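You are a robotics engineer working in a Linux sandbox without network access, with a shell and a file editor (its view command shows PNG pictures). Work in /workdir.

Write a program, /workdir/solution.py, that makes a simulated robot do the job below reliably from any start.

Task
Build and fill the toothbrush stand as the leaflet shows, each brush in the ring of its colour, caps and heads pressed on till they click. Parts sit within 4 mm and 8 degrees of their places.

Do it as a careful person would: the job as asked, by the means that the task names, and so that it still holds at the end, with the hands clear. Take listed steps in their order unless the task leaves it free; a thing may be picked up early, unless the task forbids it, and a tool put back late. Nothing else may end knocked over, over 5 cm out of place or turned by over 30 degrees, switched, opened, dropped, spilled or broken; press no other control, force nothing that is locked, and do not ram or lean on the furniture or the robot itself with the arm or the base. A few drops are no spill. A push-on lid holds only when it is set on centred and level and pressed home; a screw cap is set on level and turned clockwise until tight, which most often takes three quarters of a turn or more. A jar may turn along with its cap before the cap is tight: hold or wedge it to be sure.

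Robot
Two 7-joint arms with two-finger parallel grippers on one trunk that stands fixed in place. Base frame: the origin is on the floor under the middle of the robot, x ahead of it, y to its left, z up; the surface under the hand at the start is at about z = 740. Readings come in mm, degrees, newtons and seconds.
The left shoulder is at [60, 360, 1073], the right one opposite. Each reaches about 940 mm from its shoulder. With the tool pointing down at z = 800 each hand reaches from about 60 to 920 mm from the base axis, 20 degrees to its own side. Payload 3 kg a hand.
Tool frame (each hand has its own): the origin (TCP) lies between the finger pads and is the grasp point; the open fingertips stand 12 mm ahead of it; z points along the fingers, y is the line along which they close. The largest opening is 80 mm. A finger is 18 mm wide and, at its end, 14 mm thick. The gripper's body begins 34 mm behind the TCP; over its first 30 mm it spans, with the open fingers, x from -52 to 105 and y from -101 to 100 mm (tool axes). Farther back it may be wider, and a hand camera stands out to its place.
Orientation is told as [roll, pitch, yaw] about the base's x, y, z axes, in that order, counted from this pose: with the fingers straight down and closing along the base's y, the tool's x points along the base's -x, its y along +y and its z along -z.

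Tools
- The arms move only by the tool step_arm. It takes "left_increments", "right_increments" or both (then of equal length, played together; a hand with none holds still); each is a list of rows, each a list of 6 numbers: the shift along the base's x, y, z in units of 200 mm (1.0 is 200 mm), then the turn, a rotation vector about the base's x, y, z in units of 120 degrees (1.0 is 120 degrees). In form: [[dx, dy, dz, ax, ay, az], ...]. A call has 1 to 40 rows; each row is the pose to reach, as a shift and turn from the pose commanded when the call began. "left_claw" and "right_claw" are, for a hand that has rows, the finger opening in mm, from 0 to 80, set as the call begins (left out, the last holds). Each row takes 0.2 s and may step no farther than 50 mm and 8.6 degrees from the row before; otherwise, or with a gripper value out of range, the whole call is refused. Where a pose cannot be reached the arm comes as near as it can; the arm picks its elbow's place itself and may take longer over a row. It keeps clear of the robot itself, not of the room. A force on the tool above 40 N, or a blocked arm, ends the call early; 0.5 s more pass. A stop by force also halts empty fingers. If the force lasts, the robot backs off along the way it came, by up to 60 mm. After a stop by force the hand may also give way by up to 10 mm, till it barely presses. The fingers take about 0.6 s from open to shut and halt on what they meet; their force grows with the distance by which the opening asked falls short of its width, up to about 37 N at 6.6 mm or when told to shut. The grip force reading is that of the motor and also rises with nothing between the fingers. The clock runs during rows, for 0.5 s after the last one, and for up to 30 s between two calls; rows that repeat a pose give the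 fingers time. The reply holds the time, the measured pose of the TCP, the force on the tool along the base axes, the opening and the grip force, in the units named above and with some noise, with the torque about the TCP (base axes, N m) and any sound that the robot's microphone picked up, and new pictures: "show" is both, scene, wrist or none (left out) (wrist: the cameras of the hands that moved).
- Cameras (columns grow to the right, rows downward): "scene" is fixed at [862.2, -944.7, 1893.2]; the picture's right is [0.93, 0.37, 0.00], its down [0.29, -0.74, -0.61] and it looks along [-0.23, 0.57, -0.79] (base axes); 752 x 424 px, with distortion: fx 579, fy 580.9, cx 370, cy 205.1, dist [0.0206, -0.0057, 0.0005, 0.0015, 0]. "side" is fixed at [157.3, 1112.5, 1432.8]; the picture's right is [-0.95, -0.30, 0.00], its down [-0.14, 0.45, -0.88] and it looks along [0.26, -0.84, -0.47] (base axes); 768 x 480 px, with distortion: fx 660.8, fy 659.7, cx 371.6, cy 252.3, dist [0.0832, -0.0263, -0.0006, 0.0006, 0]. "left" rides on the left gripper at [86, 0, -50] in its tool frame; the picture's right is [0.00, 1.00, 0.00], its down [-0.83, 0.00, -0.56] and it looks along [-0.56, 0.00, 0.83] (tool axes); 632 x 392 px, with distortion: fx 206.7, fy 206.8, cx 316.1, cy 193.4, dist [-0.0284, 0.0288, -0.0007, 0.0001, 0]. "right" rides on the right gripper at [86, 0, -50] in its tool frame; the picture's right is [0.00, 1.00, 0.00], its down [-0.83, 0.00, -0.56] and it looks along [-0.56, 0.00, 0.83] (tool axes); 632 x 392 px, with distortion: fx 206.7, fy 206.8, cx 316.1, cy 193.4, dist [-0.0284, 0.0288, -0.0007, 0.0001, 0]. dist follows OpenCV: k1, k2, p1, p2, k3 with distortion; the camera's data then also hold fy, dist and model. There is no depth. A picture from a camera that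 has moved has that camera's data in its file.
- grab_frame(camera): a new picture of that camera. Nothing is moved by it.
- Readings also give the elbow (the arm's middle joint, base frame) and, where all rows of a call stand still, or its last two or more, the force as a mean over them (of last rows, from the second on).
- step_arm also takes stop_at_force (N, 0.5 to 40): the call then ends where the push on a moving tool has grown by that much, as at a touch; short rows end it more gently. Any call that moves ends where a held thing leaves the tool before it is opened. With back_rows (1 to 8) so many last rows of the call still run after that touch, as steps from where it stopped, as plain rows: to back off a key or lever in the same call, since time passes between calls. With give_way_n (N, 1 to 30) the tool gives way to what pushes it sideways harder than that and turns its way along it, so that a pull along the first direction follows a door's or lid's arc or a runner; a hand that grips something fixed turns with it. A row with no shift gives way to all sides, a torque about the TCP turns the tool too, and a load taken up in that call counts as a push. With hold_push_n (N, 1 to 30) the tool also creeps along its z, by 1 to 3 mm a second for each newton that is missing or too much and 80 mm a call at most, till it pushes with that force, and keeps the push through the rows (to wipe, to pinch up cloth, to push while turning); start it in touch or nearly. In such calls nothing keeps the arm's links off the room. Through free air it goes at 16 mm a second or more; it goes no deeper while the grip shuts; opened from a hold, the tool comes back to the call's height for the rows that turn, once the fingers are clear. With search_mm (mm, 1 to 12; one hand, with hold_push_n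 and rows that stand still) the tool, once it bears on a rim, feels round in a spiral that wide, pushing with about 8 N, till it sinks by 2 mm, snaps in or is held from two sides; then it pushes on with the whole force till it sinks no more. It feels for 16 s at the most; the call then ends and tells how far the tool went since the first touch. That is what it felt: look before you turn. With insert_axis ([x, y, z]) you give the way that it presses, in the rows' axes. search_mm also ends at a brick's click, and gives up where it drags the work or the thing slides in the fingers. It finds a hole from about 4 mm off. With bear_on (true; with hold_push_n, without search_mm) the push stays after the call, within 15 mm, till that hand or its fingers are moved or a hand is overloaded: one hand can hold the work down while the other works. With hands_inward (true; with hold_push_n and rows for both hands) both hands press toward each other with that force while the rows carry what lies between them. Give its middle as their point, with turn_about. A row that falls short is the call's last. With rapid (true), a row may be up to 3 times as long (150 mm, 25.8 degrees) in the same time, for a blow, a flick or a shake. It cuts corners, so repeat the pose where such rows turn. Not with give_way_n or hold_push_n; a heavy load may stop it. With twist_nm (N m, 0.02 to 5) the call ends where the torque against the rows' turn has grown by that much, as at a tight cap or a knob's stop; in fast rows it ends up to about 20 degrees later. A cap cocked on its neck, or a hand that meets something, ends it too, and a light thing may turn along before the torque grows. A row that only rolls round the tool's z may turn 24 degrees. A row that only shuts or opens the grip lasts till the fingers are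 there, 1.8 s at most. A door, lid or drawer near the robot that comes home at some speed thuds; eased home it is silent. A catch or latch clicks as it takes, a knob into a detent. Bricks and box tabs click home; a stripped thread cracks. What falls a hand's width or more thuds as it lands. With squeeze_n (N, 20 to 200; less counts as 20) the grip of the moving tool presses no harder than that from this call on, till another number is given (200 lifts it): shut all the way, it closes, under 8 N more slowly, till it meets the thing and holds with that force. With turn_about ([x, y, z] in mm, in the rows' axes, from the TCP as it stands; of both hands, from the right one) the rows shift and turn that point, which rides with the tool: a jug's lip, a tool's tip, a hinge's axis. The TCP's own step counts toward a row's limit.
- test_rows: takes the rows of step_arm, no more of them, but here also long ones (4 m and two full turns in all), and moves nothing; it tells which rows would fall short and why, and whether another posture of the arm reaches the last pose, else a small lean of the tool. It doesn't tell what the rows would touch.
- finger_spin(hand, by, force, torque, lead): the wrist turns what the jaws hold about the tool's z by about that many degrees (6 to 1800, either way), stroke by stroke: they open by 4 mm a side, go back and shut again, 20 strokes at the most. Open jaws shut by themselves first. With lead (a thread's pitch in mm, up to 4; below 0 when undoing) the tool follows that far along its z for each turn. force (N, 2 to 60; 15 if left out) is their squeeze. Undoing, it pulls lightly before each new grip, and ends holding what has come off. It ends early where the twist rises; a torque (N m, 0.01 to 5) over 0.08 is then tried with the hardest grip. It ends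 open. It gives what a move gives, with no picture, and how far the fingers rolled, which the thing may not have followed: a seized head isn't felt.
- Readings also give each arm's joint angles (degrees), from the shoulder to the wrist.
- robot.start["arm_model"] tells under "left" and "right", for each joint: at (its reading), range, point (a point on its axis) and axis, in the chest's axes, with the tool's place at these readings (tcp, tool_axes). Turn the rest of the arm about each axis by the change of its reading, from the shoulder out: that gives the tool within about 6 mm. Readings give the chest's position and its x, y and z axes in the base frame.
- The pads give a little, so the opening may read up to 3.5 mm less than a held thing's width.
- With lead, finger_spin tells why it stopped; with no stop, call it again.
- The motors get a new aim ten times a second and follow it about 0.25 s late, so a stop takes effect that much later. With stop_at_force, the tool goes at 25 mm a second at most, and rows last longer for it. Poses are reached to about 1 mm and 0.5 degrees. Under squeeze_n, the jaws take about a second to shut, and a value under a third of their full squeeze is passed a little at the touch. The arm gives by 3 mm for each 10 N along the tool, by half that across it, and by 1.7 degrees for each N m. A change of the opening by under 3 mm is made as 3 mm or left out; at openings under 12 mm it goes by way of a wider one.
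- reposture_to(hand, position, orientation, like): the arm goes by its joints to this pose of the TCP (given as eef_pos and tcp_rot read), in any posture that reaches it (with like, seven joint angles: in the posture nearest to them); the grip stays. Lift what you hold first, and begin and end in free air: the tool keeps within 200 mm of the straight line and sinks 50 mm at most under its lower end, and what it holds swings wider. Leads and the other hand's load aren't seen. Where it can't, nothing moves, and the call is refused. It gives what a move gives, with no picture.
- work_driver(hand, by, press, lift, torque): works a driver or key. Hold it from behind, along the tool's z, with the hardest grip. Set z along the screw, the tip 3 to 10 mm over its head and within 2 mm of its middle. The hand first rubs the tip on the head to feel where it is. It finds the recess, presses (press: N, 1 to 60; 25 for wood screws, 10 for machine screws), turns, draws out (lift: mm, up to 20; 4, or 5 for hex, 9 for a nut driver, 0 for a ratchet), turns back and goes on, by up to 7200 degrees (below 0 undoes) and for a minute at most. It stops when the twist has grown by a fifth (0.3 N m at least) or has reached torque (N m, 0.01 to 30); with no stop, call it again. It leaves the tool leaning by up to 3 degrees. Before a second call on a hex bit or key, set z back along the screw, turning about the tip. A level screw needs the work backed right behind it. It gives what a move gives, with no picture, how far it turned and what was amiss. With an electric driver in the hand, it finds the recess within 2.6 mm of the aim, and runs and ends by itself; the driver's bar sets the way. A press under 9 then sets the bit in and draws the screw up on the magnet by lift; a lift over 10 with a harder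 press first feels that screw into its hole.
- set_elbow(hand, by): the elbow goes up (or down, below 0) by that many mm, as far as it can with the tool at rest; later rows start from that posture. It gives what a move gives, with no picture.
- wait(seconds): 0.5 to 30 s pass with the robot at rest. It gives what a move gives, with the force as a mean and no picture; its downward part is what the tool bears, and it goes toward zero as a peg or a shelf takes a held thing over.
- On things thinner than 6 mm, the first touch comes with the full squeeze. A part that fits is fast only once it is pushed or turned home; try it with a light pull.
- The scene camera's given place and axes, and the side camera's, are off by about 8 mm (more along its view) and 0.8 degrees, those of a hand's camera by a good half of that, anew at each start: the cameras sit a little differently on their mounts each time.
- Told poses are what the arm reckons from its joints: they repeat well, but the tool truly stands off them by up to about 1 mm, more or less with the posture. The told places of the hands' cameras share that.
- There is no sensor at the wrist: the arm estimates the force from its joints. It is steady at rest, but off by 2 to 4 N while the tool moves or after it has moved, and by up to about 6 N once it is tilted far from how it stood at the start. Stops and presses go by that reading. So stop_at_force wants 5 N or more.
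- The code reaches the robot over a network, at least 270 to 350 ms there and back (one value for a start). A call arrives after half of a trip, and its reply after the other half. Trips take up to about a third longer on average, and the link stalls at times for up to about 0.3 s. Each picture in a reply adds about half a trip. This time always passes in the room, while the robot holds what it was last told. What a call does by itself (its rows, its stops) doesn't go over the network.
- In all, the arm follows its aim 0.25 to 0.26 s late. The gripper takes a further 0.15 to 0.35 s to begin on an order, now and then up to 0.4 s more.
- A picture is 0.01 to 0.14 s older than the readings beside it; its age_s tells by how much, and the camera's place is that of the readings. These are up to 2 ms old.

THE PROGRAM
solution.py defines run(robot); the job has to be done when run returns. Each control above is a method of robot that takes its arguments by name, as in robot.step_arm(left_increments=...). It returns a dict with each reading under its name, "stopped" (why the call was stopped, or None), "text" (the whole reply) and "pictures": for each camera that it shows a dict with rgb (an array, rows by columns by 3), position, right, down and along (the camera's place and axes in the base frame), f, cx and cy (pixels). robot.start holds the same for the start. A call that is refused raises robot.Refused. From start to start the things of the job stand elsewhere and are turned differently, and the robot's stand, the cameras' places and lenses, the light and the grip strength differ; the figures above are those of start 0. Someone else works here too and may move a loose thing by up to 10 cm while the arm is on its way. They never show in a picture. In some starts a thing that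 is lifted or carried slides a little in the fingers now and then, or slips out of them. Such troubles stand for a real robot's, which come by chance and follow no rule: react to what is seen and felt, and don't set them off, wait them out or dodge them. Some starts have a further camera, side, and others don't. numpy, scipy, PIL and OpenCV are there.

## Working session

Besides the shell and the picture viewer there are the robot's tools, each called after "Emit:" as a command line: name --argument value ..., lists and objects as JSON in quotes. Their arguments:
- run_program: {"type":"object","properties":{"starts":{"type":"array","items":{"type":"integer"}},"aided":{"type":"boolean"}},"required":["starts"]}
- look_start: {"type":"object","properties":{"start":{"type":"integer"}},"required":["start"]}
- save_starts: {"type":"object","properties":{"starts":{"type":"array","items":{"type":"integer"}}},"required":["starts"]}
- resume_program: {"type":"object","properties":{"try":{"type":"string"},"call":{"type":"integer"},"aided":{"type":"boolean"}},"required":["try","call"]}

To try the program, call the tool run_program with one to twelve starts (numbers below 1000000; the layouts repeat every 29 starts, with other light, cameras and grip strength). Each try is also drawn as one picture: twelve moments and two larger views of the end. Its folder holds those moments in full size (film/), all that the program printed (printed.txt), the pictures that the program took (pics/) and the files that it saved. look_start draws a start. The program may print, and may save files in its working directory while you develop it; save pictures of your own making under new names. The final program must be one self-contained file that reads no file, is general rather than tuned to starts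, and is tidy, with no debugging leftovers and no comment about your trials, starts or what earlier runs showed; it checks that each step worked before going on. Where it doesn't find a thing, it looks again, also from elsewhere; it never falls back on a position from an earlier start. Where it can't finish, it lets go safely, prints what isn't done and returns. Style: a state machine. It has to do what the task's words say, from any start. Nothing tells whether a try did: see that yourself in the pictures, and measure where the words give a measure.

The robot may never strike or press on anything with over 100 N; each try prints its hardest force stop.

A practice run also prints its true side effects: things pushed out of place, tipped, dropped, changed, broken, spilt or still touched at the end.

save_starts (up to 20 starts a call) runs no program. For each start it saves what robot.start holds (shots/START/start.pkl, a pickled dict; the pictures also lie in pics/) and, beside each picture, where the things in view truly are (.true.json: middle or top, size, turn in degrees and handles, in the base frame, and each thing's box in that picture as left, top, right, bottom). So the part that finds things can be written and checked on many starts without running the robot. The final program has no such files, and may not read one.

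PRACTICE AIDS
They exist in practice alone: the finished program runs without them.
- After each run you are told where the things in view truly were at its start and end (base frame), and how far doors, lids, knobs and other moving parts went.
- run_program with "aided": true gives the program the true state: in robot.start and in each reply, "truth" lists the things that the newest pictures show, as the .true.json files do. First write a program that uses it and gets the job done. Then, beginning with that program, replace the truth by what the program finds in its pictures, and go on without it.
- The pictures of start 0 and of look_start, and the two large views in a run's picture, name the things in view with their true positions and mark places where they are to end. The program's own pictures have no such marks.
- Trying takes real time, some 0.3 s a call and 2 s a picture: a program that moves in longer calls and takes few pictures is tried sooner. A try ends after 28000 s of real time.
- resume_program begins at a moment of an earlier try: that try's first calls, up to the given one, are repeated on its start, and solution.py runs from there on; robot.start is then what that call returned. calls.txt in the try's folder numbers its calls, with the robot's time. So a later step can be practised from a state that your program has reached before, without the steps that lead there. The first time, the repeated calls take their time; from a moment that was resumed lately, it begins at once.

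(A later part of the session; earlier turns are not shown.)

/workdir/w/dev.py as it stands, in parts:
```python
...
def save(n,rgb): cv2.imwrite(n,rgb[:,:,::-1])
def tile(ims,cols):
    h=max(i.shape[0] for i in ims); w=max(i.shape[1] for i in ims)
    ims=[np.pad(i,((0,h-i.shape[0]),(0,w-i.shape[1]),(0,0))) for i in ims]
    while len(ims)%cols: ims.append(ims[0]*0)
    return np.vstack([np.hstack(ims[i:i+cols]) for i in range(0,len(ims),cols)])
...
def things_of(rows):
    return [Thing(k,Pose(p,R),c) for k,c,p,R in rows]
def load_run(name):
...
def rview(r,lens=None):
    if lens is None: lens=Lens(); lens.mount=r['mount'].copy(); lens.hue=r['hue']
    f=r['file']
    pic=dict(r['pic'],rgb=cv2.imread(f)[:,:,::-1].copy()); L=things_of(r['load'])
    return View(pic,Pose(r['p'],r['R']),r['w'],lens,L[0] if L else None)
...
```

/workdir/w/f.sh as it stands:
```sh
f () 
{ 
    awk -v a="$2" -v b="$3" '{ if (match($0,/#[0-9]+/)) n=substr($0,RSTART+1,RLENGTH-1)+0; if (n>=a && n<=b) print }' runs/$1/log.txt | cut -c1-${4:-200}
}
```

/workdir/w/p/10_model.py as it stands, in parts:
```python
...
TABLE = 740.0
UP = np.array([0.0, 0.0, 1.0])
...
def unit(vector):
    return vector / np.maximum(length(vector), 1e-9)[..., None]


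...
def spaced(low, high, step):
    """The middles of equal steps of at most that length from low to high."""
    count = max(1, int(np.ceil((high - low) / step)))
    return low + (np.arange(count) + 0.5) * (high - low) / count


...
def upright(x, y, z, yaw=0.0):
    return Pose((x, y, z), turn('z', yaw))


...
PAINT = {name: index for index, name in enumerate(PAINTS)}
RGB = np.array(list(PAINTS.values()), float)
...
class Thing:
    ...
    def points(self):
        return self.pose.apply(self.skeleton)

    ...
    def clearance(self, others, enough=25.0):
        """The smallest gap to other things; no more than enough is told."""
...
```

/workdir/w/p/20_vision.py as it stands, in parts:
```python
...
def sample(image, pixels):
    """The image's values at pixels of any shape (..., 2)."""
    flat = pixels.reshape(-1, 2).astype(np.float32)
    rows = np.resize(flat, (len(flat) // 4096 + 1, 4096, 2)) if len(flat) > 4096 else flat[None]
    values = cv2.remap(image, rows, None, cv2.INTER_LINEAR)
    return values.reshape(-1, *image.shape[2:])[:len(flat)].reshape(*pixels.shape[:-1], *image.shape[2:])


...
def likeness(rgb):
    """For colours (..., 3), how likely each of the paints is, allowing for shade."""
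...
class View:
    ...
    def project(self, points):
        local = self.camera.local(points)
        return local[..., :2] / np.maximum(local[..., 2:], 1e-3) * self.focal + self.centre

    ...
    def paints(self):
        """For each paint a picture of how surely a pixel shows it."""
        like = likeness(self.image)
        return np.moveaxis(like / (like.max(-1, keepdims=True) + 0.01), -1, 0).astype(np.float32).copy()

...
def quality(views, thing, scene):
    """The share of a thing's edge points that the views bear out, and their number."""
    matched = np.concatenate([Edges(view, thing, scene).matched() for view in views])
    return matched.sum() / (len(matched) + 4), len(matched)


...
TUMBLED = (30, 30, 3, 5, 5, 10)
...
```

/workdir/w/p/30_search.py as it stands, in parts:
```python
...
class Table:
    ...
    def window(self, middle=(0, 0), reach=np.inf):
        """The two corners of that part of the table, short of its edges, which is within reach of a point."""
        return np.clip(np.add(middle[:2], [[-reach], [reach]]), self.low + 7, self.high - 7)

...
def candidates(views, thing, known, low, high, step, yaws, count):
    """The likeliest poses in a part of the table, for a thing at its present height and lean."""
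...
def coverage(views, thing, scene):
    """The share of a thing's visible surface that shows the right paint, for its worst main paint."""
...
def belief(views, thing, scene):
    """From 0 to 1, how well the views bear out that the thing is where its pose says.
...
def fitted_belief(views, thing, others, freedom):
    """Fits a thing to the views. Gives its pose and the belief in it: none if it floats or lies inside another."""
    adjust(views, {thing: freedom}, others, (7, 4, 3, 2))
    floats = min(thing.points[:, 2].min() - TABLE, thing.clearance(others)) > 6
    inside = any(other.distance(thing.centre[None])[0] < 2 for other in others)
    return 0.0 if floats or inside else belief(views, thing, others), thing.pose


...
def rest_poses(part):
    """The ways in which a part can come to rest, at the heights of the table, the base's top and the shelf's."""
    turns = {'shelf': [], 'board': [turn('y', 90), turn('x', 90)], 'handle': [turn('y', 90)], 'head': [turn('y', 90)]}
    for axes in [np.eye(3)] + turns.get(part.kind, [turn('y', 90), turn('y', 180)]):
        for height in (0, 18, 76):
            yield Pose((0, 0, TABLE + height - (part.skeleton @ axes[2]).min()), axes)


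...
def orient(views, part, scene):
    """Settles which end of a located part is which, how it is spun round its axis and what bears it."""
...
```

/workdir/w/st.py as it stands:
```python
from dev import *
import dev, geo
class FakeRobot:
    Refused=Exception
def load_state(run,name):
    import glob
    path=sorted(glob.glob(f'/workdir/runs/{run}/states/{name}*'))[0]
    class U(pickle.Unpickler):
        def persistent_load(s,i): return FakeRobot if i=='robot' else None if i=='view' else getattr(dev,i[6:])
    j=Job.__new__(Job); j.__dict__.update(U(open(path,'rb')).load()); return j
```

View /workdir/w/a.png

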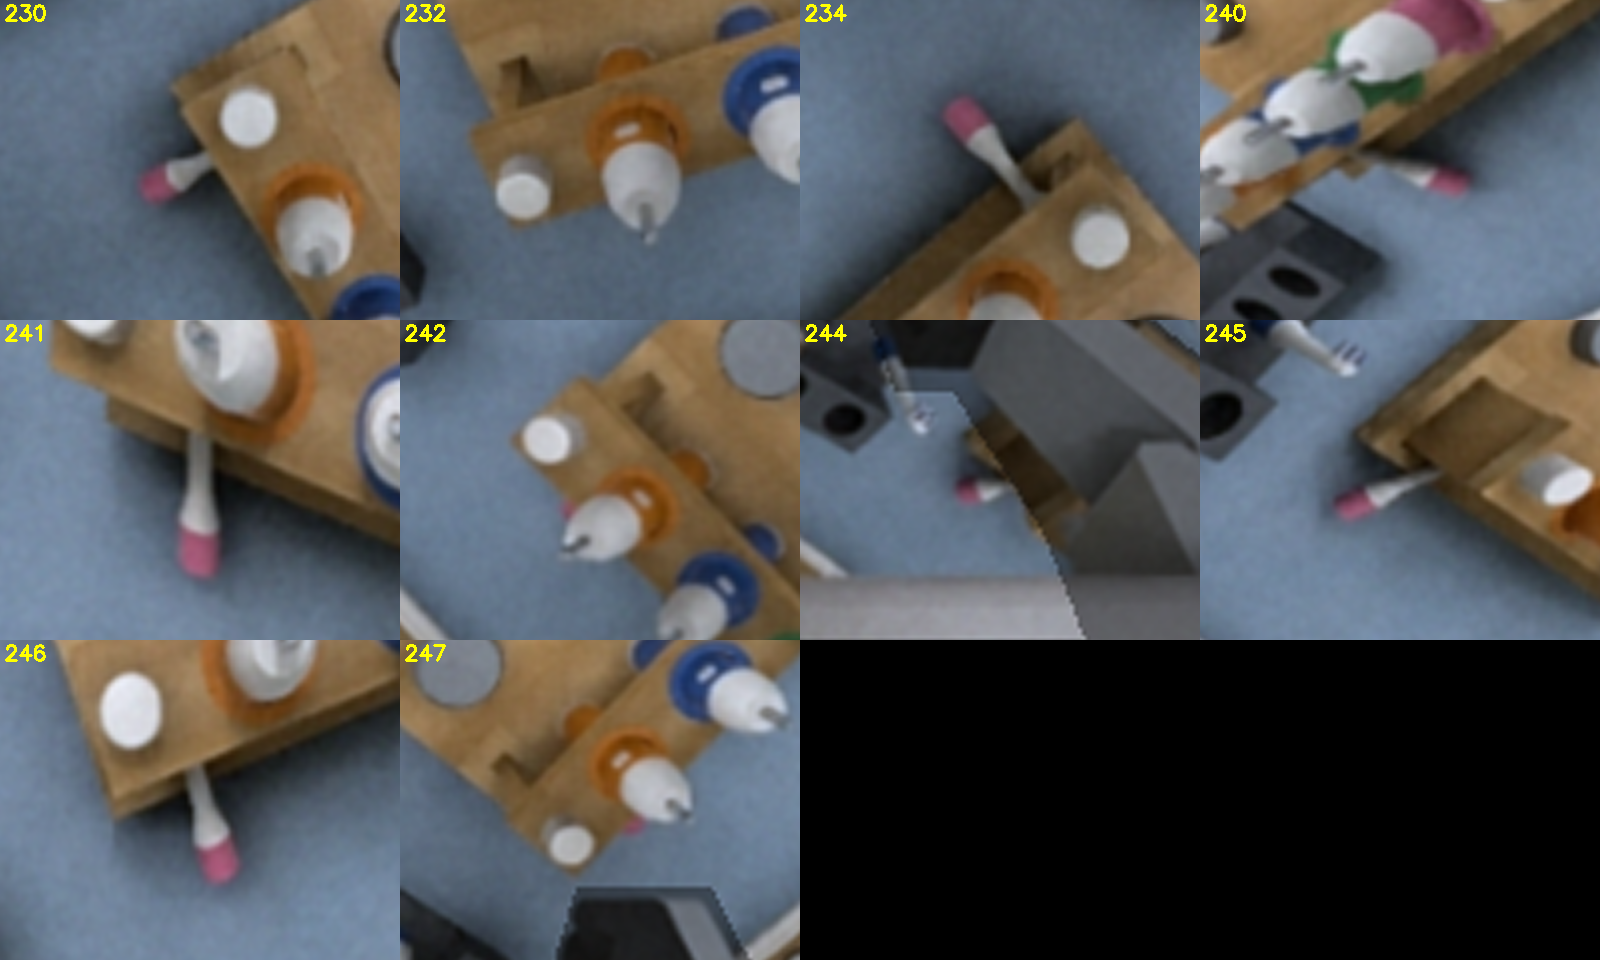

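```bash
cd /workdir/w; ls ../runs | tr '\n' ' '; cat > t40.py <<'E'
from st import *
import dev
run,state,ns=sys.argv[1:4]
j=load_state(run,state); R=load_run(run); V=[rview(R[int(n)]) for n in ns.split(',')]
part=j.lost[0]; others=[t for t in j.scene if t is not part]
low,high=j.table.window(part.centre,230); print(part,low,high)
tr=copy.copy(part)
for P in rest_poses(part):
    tr.pose=P
    yaws=spaced(0,360,min(12.0,np.degrees(7/tr.radius)))
    for c in candidates(V,tr,others,low-30,high+30,4.0,yaws,4):
        tr.pose=c; c0=tr.centre
        b,p=fitted_belief(V,tr,others,TUMBLED)
        print(round(P.lean),c0,'->',tr.centre,round(p.lean),'b%.2f'%b,'q%.2f/%d'%quality(V,tr,others),'c%.2f'%coverage(V,tr,others),'gap %.1f'%min(tr.points[:,2].min()-TABLE,tr.clearance(others)))
        tr.pose=P
print([ (t['name'],t['centre']) for t in R[int(ns.split(',')[0])]['truth'] if 'head' in t['name']])
E
python3 t40.py 033_start418 0228_find 230,232,234
```

```text
003_start0 005_start8 006_start8 007_start8 008_start100 008_start101 008_start102 008_start103 008_start104 008_start105 008_start106 008_start107 008_start108 008_start109 008_start110 008_start111 009_start100 010_start100 011_start101 011_start102 011_start103 012_start101 012_start103 013_start101 013_start103 014_start101 014_start102 014_start104 014_start105 014_start106 014_start107 015_start101 015_start107 017_start122 017_start123 017_start135 017_start136 017_start140 017_start144 018_start123 018_start135 018_start136 018_start140 018_start144 019_start145 019_start146 019_start147 019_start148 019_start149 019_start150 020_start151 020_start152 020_start153 020_start154 020_start155 020_start156 020_start157 020_start158 020_start159 020_start160 021_start164 021_start165 021_start169 021_start173 021_start181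 021_start210 022_start181 023_start194 023_start202 023_start239 023_start268 024_start297 024_start326 025_start326 026_start326 027_start400 027_start403 027_start406 027_start409 027_start412 028_start413 028_start415 028_start425 028_start426 028_start430 028_start434 029_start402 029_start404 029_start407 029_start408 029_start410 029_start411 029_start414 029_start416 029_start417 030_start417 031_start417 032_start417 033_start418 033_start419 033_start420 033_start421 033_start422 pink head [ 323.43 -270.39] [783.43 189.61]
0 [295.82  84.22 787.73] -> [288.03  82.29 789.  ] 7 b0.00 q0.25/434 c0.00 gap 1.3
0 [294.28   7.54 787.73] -> [292.4    4.31 787.51] 6 b0.00 q0.17/411 c0.00 gap -0.3
0 [294.28 107.54 787.73] -> [291.3  107.54 787.48] 2 b0.00 q0.15/416 c0.00 gap -0.4
0 [296.65 102.22 787.73] -> [289.59 105.7  791.79] 3 b0.00 q0.19/454 c0.00 gap 3.8
0 [290.6  170.64 805.73] -> [286.23 169.55 804.59] 10 b0.00 q0.25/322 c0.00 gap 15.6
0 [296.98 213.45 805.73] -> [291.45 205.65 807.35] 5 b0.00 q0.25/314 c0.00 gap 19.4
0 [756.98 185.76 805.73] -> [753.92 186.94 802.5 ] 8 b0.00 q0.36/487 c0.00 gap 3.1
0 [ 725.32 -175.83  805.73] -> [ 727.84 -178.24  798.53] 4 b0.00 q0.43/509 c0.00 gap -1.0
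0 [323.52 223.29 863.73] -> [323.56 222.5  863.33] 7 b0.00 q0.33/180 c0.00 gap 9.9
0 [357.89 205.45 863.73] -> [358.5  203.78 862.88] 2 b0.00 q0.24/270 c0.00 gap 10.4
0 [731.04 124.22 863.73] -> [728.13 121.41 865.29] 9 b0.00 q0.34/576 c0.07 gap 25.0
0 [330.28 119.54 863.73] -> [326.6  124.33 862.06] 8 b0.00 q0.18/317 c0.00 gap 25.0
90 [577.86 -42.04 747.56] -> [578.09 -34.63 755.6 ] 81 b0.00 q0.86/181 c0.68 gap -7.5
90 [266.53  15.25 747.56] -> [269.94  11.23 744.83] 93 b0.00 q0.13/338 c0.00 gap -2.2
90 [754.82 172.89 747.56] -> [753.85 173.51 743.05] 94 b0.00 q0.45/106 c0.00 gap -4.1
90 [266.53 127.25 747.56] -> [275.54 135.49 737.67] 99 b0.00 q0.28/167 c0.00 gap -10.3
90 [288.55  22.69 765.56] -> [290.51  21.4  761.48] 96 b0.00 q0.23/438 c0.00 gap 13.9
90 [288.55  98.69 765.56] -> [289.74 102.94 759.58] 98 b0.00 q0.21/470 c0.00 gap 11.7
90 [288.55  42.69 765.56] -> [289.99  48.03 765.26] 90 b0.00 q0.16/474 c0.00 gap 17.9
90 [288.55 178.69 765.56] -> [287.85 184.47 762.67] 94 b0.00 q0.19/469 c0.00 gap 15.5
90 [331.07 195.53 823.56] -> [333.81 190.71 825.12] 87 b0.00 q0.17/285 c0.00 gap 20.8
90 [307.54 233.38 823.56] -> [300.78 229.8  826.01] 87 b0.00 q0.22/207 c0.00 gap 7.7
90 [316.25 209.73 823.56] -> [315.   213.85 821.13] 92 b0.00 q0.14/253 c0.00 gap 16.1
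90 [295.04 235.46 823.56] -> [294.2  241.94 830.32] 84 b0.00 q0.25/228 c0.00 gap 25.0
[('pink brush head', [593.0, -40.0, 758.0]), ('green brush head', [578.0, -329.0, 778.0])]
```

```bash
cd /workdir; for r in runs/*/log.txt; do if grep -q SLIPPED $r; then echo "--- $r"; awk '/^== /{st=$0} /^   #/{last=$0} /SLIPPED/{print substr(st,1,60) " | " substr(last,1,50) " | " substr($0,1,50); want=1} /orient/{if(want){print "      " substr($0,1,130); want=0}}' $r; fi; done 2>/dev/null | head -90
```

```text
--- runs/013_start101/log.txt
== carry #197 ('head', 'pink', -78.0)  |    #197 t415 r n2 [ 599.5 -251.5  783.8] h-47/14 e |    SLIPPED [ 719.1 -544.7  817.6] 0.0 stopped in r
--- runs/013_start103/log.txt
== carry #115 ('cup', 'white', -96)  |    #115 t249 l n2 [439.8 277.6 801.3] h1/0 e[ 0.   |    SLIPPED [530.7 414.5 842.1] 31.2 stopped in row
--- runs/018_start135/log.txt
== carry #136 ('shelf', 'white', 0)  |    #136 t337 r n2 [510.2 344.6 758.7] h90/21 e[0.  |    SLIPPED [510.5 344.4 842.3] 0.0 stopped in row 
        orient shelf [509.9 372.1 740. ] y-87.6 l0.0 centre [509.9 372.1 749.7] axis [0.0, -0.0, 1.0] b0.99
--- runs/018_start136/log.txt
== carry #57 ('board', 'white', 122)  |    #57 t152 l n2 [581.3 300.4 798. ] h-77/0 e[-0.1 |    SLIPPED [605.2 268.1 840.3] 2.8 stopped in row 
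        orient board [581.5 304.6 744.8] y-78.7 l3.6 centre [581.5 301.5 793.2] axis [-0.0, -0.06, 1.0] b0.78
--- runs/020_start155/log.txt
== carry #271 ('timer', 'white', 28)  |    #271 t718 r n2 [ 433.6 -444.4  804.4] h107/15 e |    SLIPPED [ 454.9 -364.6  844.9] 0.0 stopped in r
        orient timer [ 447.9 -391.7  751.8] y-106.1 l90.0 centre [ 440.5 -417.   751.8] axis [-0.28, -0.96, -0.0] b0.86
== carry #403 ('cup', 'white', 96)  |    #403 t1069 l n2 [382.3 197.8 803.8] h164/7 e[-0 |    SLIPPED [405.7  61.4 823.7] 12.9 stopped in row
        orient cup [399.6 108.6 740. ] y-3.9 l0.0 centre [399.6 108.6 775. ] axis [0.0, -0.0, 1.0] b0.84
== carry #428 ('cup', 'white', 96)  |    #428 t1120 l n2 [397.4 109.2 803.5] h166/7 e[ 0 |    SLIPPED [418.5  -6.6 842.8] 17.2 stopped in row
        orient cup [410.2  28.9 766.9] y-124.6 l93.8 centre [390.6  -0.1 764.6] axis [-0.56, -0.83, -0.07] b0.91
--- runs/020_start157/log.txt
== carry #336 ('cup', 'white', 96)  |    #336 t885 l n2 [386.  554.1 803.7] h-144/7 e[ 0 |    SLIPPED [412.8 391.1 843.3] 4.3 stopped in row 
        orient cup [252.1 619.8 740. ] y-1.0 l0.0 centre [252.1 619.8 775. ] axis [0.0, -0.0, 1.0] b0.36
--- runs/020_start158/log.txt
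== carry #76 ('shelf', 'white', 0)  |    #76 t212 l n2 [780.  291.5 770.2] h84/0 e[ 0.   |    SLIPPED [772.2 267.8 813.5] 0.0 stopped in row 
        orient shelf [778.1 290.6 757.4] y-94.3 l0.1 centre [778.2 290.6 767.1] axis [0.0, -0.0, 1.0] b0.97
== carry #324 ('timer', 'white', 28)  |    #324 t876 l n2 [ 542.6 -171.7  803.4] h-77/7 e[ |    SLIPPED [ 558.  -144.2  923.1] 0.0 stopped in r
        orient timer [ 498.6 -156.1  751.8] y158.4 l90.0 centre [ 474.1 -146.6  751.8] axis [-0.93, 0.36, 0.0] b0.86
== carry #436 ('cup', 'white', -96)  |    #436 t1191 l n2 [604.4 408.5 802.3] h-133/0 e[  |    SLIPPED [613.8 385.2 842.3] 8.2 stopped in row 
        orient cup [612.  405.2 740. ] y2.4 l0.0 centre [612.  405.2 775. ] axis [0.0, 0.0, 1.0] b0.86
--- runs/021_start181/log.txt
== carry #217 ('handle', 'blue', 26.0)  |    #217 t572 r n2 [ 764.8 -476.9  846.4] h36/14 e[ |    SLIPPED [ 764.9 -476.5  976.2] 0.0 stopped in r
        orient blue handle [ 732.2 -491.4  775.1] y-110.3 l92.0 centre [ 735.5 -413.4  771.9] axis [0.07, 1.0, -0.03] b0.89
--- runs/023_start268/log.txt
== carry #83 ('board', 'white', 122)  |    #83 t230 r n2 [559.9 -90.4 792.4] h120/0 e[ 0.  |    SLIPPED [ 587.6 -103.9  834.7] 0.0 stopped in r
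        orient board [ 548.8 -105.   745.3] y-72.5 l90.2 centre [ 563.2 -151.3  745.1] axis [0.3, -0.95, -0.0] b0.80
== carry #430 ('timer', 'white', 28)  |    #430 t1127 r n2 [649.    3.8 804.6] h-1/14 e[0. |    SLIPPED [658.2 -11.5 846. ] 0.0 stopped in row 
        orient timer [651.1   3.7 740. ] y9.1 l0.0 centre [651.1   3.7 766.4] axis [0.0, 0.0, 1.0] b0.68
--- runs/029_start404/log.txt
== carry #304 ('dispenser', 'white', -28)  |    #304 t797 r n2 [ 495.9 -319.5  827.7] h25/0 e[0 |    SLIPPED [ 497.3 -308.4  867.8] 0.0 stopped in r
        orient dispenser [ 495.9 -319.7  740. ] y-5.2 l0.0 centre [ 495.9 -319.7  803.4] axis [0.0, -0.0, 1.0] b0.79
--- runs/029_start407/log.txt
== carry #164 ('handle', 'blue', 26.0)  |    #164 t437 r n2 [ 654.2 -521.1  846.2] h12/7 e[- |    SLIPPED [ 653.7 -521.4  926. ] 0.0 stopped in r
        orient blue handle [ 653.5 -520.9  745.8] y-123.9 l0.3 centre [ 652.2 -519.9  823.9] axis [0.01, -0.0, 1.0] b0.83
--- runs/029_start417/log.txt
== carry #253 ('head', 'orange', 78.0)  |    #253 t688 r n2 [ 520.8 -300.5  783.7] h-34/7 e[ |    SLIPPED [ 524.3 -159.2  868.4] 0.0 stopped in r
        orient orange head [ 563.1 -163.5  749.6] y-2.5 l96.7 centre [ 559.6 -115.7  748.2] axis [-0.06, 0.99, -0.12] b0.68
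== carry #300 ('head', 'orange', 78.0)  |    #300 t838 r n2 [ 397.3 -383.7  758.3] h94/33 e[ |    SLIPPED [ 399.5 -317.3  803.5] 0.0 stopped in r
        orient orange head [ 267.8 -374.3  749.4] y-73.8 l96.2 centre [ 309.9 -351.3  748.3] axis [0.88, 0.46, -0.11] b0.82
--- runs/033_start422/log.txt
== carry #330 ('head', 'orange', 78.0)  |    #330 t878 l n2 [ 378.  -219.   777.1] h-153/7 e |    SLIPPED [ 426.3 -150.9  851.1] 0.0 stopped in r
        orient orange head [ 413.4 -165.3  749.8] y-150.7 l96.7 centre [ 429.6 -210.3  748.3] axis [0.35, -0.93, -0.12] b0.74
```

```bash
cd /workdir; . w/f.sh; f 033_start420 470 540 150 | grep -v "^   #\|  search" | head -50; sed -n 1,34p w/p/20_vision.py; cat w/t30.py
```

```text
== lower #470 ('head', 'orange', 78.0) height 13.4 err(tool) [ -1.2   0.3 -13.4] heard False
== release #471 ('head', 'orange', 78.0) height 0.2 err(tool) [ 0.4 -0.2 -0.2] heard False
== verify #472 ('head', 'orange', 78.0) 
== examine #474 ('head', 'orange', 78.0) orange head [ 480. -215.  740.] y-109.6 l0.0
  locate orange head 0.16 [ 480.4 -217.6  739.8] y-112.1 l1.1
== find #485 ('head', 'orange', 78.0) orange head [ 480. -215.  740.] y-109.6 l0.0
  locate orange head 0.41 [ 479.5 -218.7  740.4] y-118.2 l5.7
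== examine #491 ('head', 'orange', 78.0) orange head [ 479.5 -218.7  740.4] y-118.2 l5.7
  locate orange head 0.24 [ 479.4 -217.9  739.8] y-121.4 l3.6
== find #499 ('head', 'orange', 78.0) orange head [ 479.5 -218.7  740.4] y-118.2 l5.7
  locate orange head 0.36 [ 479.6 -218.4  740.1] y-119.1 l4.7
== examine #505 ('head', 'orange', 78.0) orange head [ 479.6 -218.4  740.1] y-119.1 l4.7
  locate orange head 0.20 [ 479.5 -217.8  739.8] y-121.8 l3.3
== scan #513 ('head', 'orange', 78.0) 
  locate orange head 0.28 [ 480.3 -218.3  739.7] y-120.0 l2.3
== find #528 ('head', 'orange', 78.0) orange head [ 480.3 -218.3  739.7] y-120.0 l2.3
  locate orange head 0.43 [ 479.8 -218.2  739.8] y-121.7 l4.3
== examine #534 ('head', 'orange', 78.0) orange head [ 479.8 -218.2  739.8] y-121.7 l4.3


# ------------------------------------------------------------------------------- vision

FINGER_OUTLINE = (((0, 14.5), 9.5, (0, 14.5), -7), ((7, 16), -6, (11, 26.5), -22), ((11, 26.5), -22, (11, 26.5), -36))


def sample(image, pixels):
    """The image's values at pixels of any shape (..., 2)."""
    flat = pixels.reshape(-1, 2).astype(np.float32)
    rows = np.resize(flat, (len(flat) // 4096 + 1, 4096, 2)) if len(flat) > 4096 else flat[None]
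    values = cv2.remap(image, rows, None, cv2.INTER_LINEAR)
    return values.reshape(-1, *image.shape[2:])[:len(flat)].reshape(*pixels.shape[:-1], *image.shape[2:])


def chroma(rgb):
    log = np.log(np.maximum(rgb, 0) + 12.0)
    return log[..., 0] - log[..., 1], log[..., 2] - log[..., 1], log.mean(-1)


def likeness(rgb):
    """For colours (..., 3), how likely each of the paints is, allowing for shade."""
    red, blue, light = (part[..., None] for part in chroma(rgb))
    paint_red, paint_blue, paint_light = (part.astype(np.float32) for part in chroma(RGB))
    spread = 0.06 + 0.13 * np.hypot(paint_red, paint_blue)
    shade = light - paint_light
    misfit = ((red - paint_red) ** 2 + (blue - paint_blue) ** 2) / spread ** 2 \
        + (shade / np.where(shade < 0, np.float32(0.33), np.float32(0.22))) ** 2
    return (1 + misfit / 8) ** -4


class Lens:
    """What is learnt of one hand camera: how it is off on its mount and the table's hue in it."""

from dev import *
R=load_run('031_start417'); ims=[]
vs=[rview(R[n]) for n in (360,362,364)]; S=things_of(R[360]['scene'])
h=[t for t in S if str(t)=='orange head'][0]; h.pose=upright(395.9,-265.1,740,-104)
print('q',quality(vs,h,S),'c',coverage(vs,h,S))
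for v in vs:
    print(quality([v],h,S),coverage([v],h,S))
    c=v.project(h.centre).astype(int); box_=(c[0]-40,c[1]-40,c[0]+40,c[1]+40)
    a=np.clip(v.image[box_[1]:box_[3],box_[0]:box_[2]]*1.3,0,255).astype(np.uint8)
    ims.append(cv2.resize(a,None,fx=5,fy=5,interpolation=cv2.INTER_CUBIC))
for v in vs:
    c=v.project(h.centre).astype(int); box_=(c[0]-40,c[1]-40,c[0]+40,c[1]+40)
    a=RGB[v.paints.argmax(0)][box_[1]:box_[3],box_[0]:box_[2]].astype(np.uint8)
    a=cv2.resize(a,None,fx=5,fy=5,interpolation=cv2.INTER_NEAREST)
    for p in (v.project(h.points)-box_[:2]+.5)*5: cv2.circle(a,tuple(p.astype(int)),1,(255,0,0),-1)
    ims.append(a)
save('a.png',tile(ims,3))
```

```bash
cd /workdir; . w/f.sh; f 033_start420 474 560 150 | grep "LOOK\|orient\|locate" | head -40; cd w; cat > t41.py <<'E'
from dev import *
R=load_run('033_start420'); ims=[]
ns=[n for n in R if 475<=n<=485]; print(ns)
vs=[rview(R[n]) for n in ns]; S=things_of(R[ns[0]]['scene'])
h=[t for t in S if str(t)=='orange head'][0]; h.pose=upright(479.8,-218.2,740,-120)
orient(vs,h,S); print(h.pose.p,h.pose.yaw,h.pose.lean)
print('q',quality(vs,h,S),'c',coverage(vs,h,S),belief(vs,h,S))
for v in vs:
    print(quality([v],h,S),coverage([v],h,S))
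    c=v.project(h.centre).astype(int); box_=(c[0]-40,c[1]-40,c[0]+40,c[1]+40)
    a=np.clip(v.image[box_[1]:box_[3],box_[0]:box_[2]]*1.3,0,255).astype(np.uint8)
    ims.append(cv2.resize(a,None,fx=4,fy=4,interpolation=cv2.INTER_CUBIC))
    w=h.pose.p+unit((v.eye-h.pose.p)*(1,1,0))*7.4
    for z in (4,9,14):
        col=sample(v.image,v.project(w+UP*z)[None])[0]; l=likeness(col); print('   ',col,{k:round(float(l[i]),3) for k,i in PAINT.items() if l[i]>0.02})
for v in vs:
    c=v.project(h.centre).astype(int); box_=(c[0]-40,c[1]-40,c[0]+40,c[1]+40)
    a=RGB[v.paints.argmax(0)][box_[1]:box_[3],box_[0]:box_[2]].astype(np.uint8)
    a=cv2.resize(a,None,fx=4,fy=4,interpolation=cv2.INTER_NEAREST)
    for p in (v.project(h.points)-box_[:2]+.5)*4: cv2.circle(a,tuple(p.astype(int)),1,(255,0,0),-1)
    ims.append(a)
save('a.png',tile(ims,len(vs)))
E
python3 t41.py
```

```text
   #474 t1383 r n4 [ 480.7 -221.1  870.7] h110/43 e[-0.5  0.1 -0.4] 0.0 F[1.1, 0.5, 1.4] w23.9 q3:55    LOOK
   #477 t1388 r n10 [ 484.2 -227.3  904.9] h120/5 e[ 0.2 -0.  -0.7] 0.3 F[-0.5, 0.3, 0.3] w79.7 q3:46    LOOK
   #480 t1393 r n14 [ 522.3 -197.4  896.6] h-160/12 e[-0.4 -0.7  0.8] 0.4 F[-0.1, 0.7, 0.4] w79.7 q3:48    LOOK
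   #483 t1401 r n24 [ 488.3 -204.2  905.8] h40/20 e[ 0.5 -0.4  0.2] 0.2 F[0.5, -0.3, 0.4] w79.7 q3:21    LOOK
   #485 t1405 r n14 [ 464.2 -203.1  905.9] h-40/5 e[0.2 0.4 0.3] 0.4 F[1.0, -0.3, 2.1] w79.7 q3:19    LOOK
  locate orange head 0.16 [ 480.4 -217.6  739.8] y-112.1 l1.1
   #487 t1411 r n6 [ 465.  -204.4 1021.8] h-40/20 e[-0.5  0.3 -0.4] 0.6 F[-0.2, -0.3, 2.1] w79.7 q3:14    LOOK
   #489 t1416 r n14 [ 419.3 -261.9 1011. ] h40/5 e[-0.1 -0.7  0.4] 0.3 F[0.3, 0.4, 1.0] w79.7 q3:8    LOOK
   #491 t1420 r n14 [ 483.2 -225.3 1021.4] h120/20 e[ 0.2  0.3 -0.8] 0.1 F[0.3, -0.8, 0.3] w79.7 q3:8    LOOK
  locate orange head 0.41 [ 479.5 -218.7  740.4] y-118.2 l5.7
   #493 t1425 r n6 [ 487.1 -227.   906.2] h120/5 e[ 0.4 -0.3  0.4] 0.3 F[-0.2, -0.7, 0.8] w79.7 q3:3    LOOK
   #495 t1429 r n14 [ 525.2 -195.9  896.2] h-160/12 e[-0.2  0.2  0.2] 0.3 F[0.0, -0.3, 1.4] w79.7 q3:7    LOOK
   #497 t1436 r n24 [ 490.  -203.4  905.6] h40/20 e[-0.5 -0.1 -0.3] 0.3 F[0.5, -0.5, 0.6] w79.7 q3:-0    LOOK
   #499 t1440 r n14 [ 466.9 -203.1  906.1] h-40/5 e[ 0.2 -0.2  0.3] 0.1 F[0.8, -0.6, 0.8] w79.7 q3:-2    LOOK
  locate orange head 0.24 [ 479.4 -217.9  739.8] y-121.4 l3.6
   #501 t1446 r n6 [ 468.3 -203.9 1022.6] h-40/20 e[0.1 0.3 0.2] 0.4 F[1.0, -0.4, 0.6] w79.7 q3:-5    LOOK
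   #503 t1450 r n14 [ 422.1 -260.8 1010.4] h40/5 e[ 0.  -0.2 -0.5] 0.2 F[0.1, -0.1, 0.4] w79.7 q3:-10    LOOK
   #505 t1454 r n14 [ 486.1 -225.  1022.1] h120/20 e[ 0.4  0.  -0.3] 0.3 F[-0.6, -1.4, -0.7] w79.7 q3:-10    LOOK
  locate orange head 0.36 [ 479.6 -218.4  740.1] y-119.1 l4.7
   #507 t1460 r n6 [ 485.3 -227.   905.5] h120/5 e[-0.7 -0.1  0. ] 0.4 F[-0.2, -0.8, 1.6] w79.7 q3:-16    LOOK
   #509 t1464 r n14 [ 525.2 -195.6  896.4] h-160/12 e[0.5 0.6 0.7] 0.4 F[-0.3, -0.8, 0.5] w79.7 q3:-14    LOOK
   #511 t1470 r n24 [ 489.7 -203.6  905.5] h40/20 e[-0.1 -0.2 -0.1] 0.2 F[-0.4, -0.8, 1.2] w79.7 q3:-25    LOOK
   #513 t1475 r n14 [ 466.  -203.1  905.5] h-40/5 e[-0.  -0.1  0. ] 0.1 F[0.8, 0.1, 0.4] w79.7 q3:-25    LOOK
  locate orange head 0.20 [ 479.5 -217.8  739.8] y-121.8 l3.3
   #517 t1488 l n11 [ 420.2  560.2 1090.5] h-40/15 e[0.2 0.2 0.5] 0.1 F[-0.4, 1.6, -0.8] w80.0 q3:-13    LOOK
   #518 t1491 l n7 [ 660.4  479.7 1089.5] h-30/0 e[ 0.4 -0.3 -0.5] 0.2 F[0.2, 0.0, -0.9] w80.0 q3:-8    LOOK
   #519 t1494 l n10 [ 639.3   99.6 1090.6] h20/0 e[-0.7 -0.4  0.6] 0.1 F[-1.1, -0.2, 1.3] w80.0 q3:4    LOOK
   #520 t1496 l n7 [ 379.9   60.5 1089.2] h50/20 e[-0.1  0.5 -0.8] 0.2 F[-0.1, -0.2, -0.2] w80.0 q3:10    LOOK
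   #523 t1505 r n11 [ 419.3 -559.9 1090. ] h40/15 e[-0.7  0.1  0. ] 0.2 F[-0.2, -0.6, 0.3] w79.7 q3:-40    LOOK
   #525 t1509 r n7 [ 660.3 -479.6 1089.4] h30/0 e[ 0.3  0.4 -0.6] 0.5 F[0.4, -0.2, 0.6] w79.7 q3:-1    LOOK
   #526 t1512 r n10 [ 639.1  -99.9 1090.1] h-20/0 e[-0.9  0.1  0.1] 0.3 F[0.8, -0.5, 1.1] w79.7 q3:10    LOOK
   #527 t1514 r n7 [ 380.3  -60.6 1090. ] h-50/20 e[ 0.3 -0.6  0. ] 0.1 F[0.7, 0.7, 1.1] w79.7 q3:15    LOOK
  locate orange head 0.28 [ 480.3 -218.3  739.7] y-120.0 l2.3
   #530 t1530 r n15 [ 464.3 -210.5 1020.7] h-20/20 e[ 0.1 -0.9 -1.1] 0.1 F[0.8, 0.8, 2.1] w79.7 q3:2    LOOK
   #532 t1534 r n14 [ 439.8 -277.9 1010.2] h60/5 e[-0.3  0.5 -0. ] 0.1 F[0.4, -0.4, 1.1] w79.7 q3:-4    LOOK
   #534 t1538 r n14 [ 487.  -223.3 1021.2] h140/20 e[-0.8 -0.1 -0.6] 0.2 F[0.2, -2.0, 0.6] w79.7 q3:-4    LOOK
  locate orange head 0.43 [ 479.8 -218.2  739.8] y-121.7 l4.3
   #536 t1544 r n6 [ 491.5 -223.6  905.8] h140/5 e[ 0.8 -0.2  0.5] 0.3 F[0.2, -0.3, 2.1] w79.7 q3:-10    LOOK
   #538 t1548 r n14 [ 453.7 -256.6  895.4] h60/12 e[-0.1 -0.4 -0.1] 0.3 F[1.8, 0.1, 1.2] w79.7 q3:-10    LOOK
   #540 t1553 r n15 [ 492.6 -217.7  905.3] h-20/20 e[-0.3  0.8 -0. ] 0.4 F[0.5, -0.7, 1.5] w79.7 q3:-3    LOOK
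[477, 480, 483, 485]
[ 480.58 -217.16  740.  ] -156.82896524564242 8.537736462515939e-07
q (np.float64(0.8318840579710145), 686) c 0.05063291139240506 0.6699852972064692
(np.float64(0.8187134502923976), 167) 0.0
    [62.91 45.99 34.19] {'wood': 0.134, 'hole': 0.53, 'orange': 0.02}
    [69.21 45.97 27.92] {'wood': 0.097, 'hole': 0.634, 'orange': 0.062}
    [77.21 58.71 44.87] {'wood': 0.265, 'hole': 0.4, 'orange': 0.021}
(np.float64(0.7267441860465116), 168) 0.12121212121212122
    [45.88 30.1  16.28] {'wood': 0.029, 'hole': 0.391, 'orange': 0.032}
    [58.74 37.67 17.46] {'wood': 0.022, 'hole': 0.211, 'orange': 0.097}
    [63.53 42.71 23.11] {'wood': 0.06, 'hole': 0.522, 'orange': 0.08}
(np.float64(0.9072847682119205), 147) 0.0
    [89.93 75.97 72.75] {'wood': 0.07, 'hole': 0.027, 'white': 0.037, 'grey': 0.037, 'steel': 0.064, 'pink': 0.02, 'pale': 0.023, 'sand': 0.02, 'unknown': 0.092}
    [95.42 75.51 67.07] {'wood': 0.158, 'hole': 0.056}
    [104.64  85.31  77.31] {'wood': 0.145, 'hole': 0.03, 'steel': 0.024, 'unknown': 0.03}
(np.float64(0.8269230769230769), 204) 0.0
    [69.9  49.06 34.74] {'wood': 0.161, 'hole': 0.629, 'orange': 0.031}
    [77.05 48.76 25.98] {'wood': 0.051, 'hole': 0.305, 'orange': 0.135}
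    [80.21 55.25 35.53] {'wood': 0.198, 'hole': 0.679, 'orange': 0.062}
```

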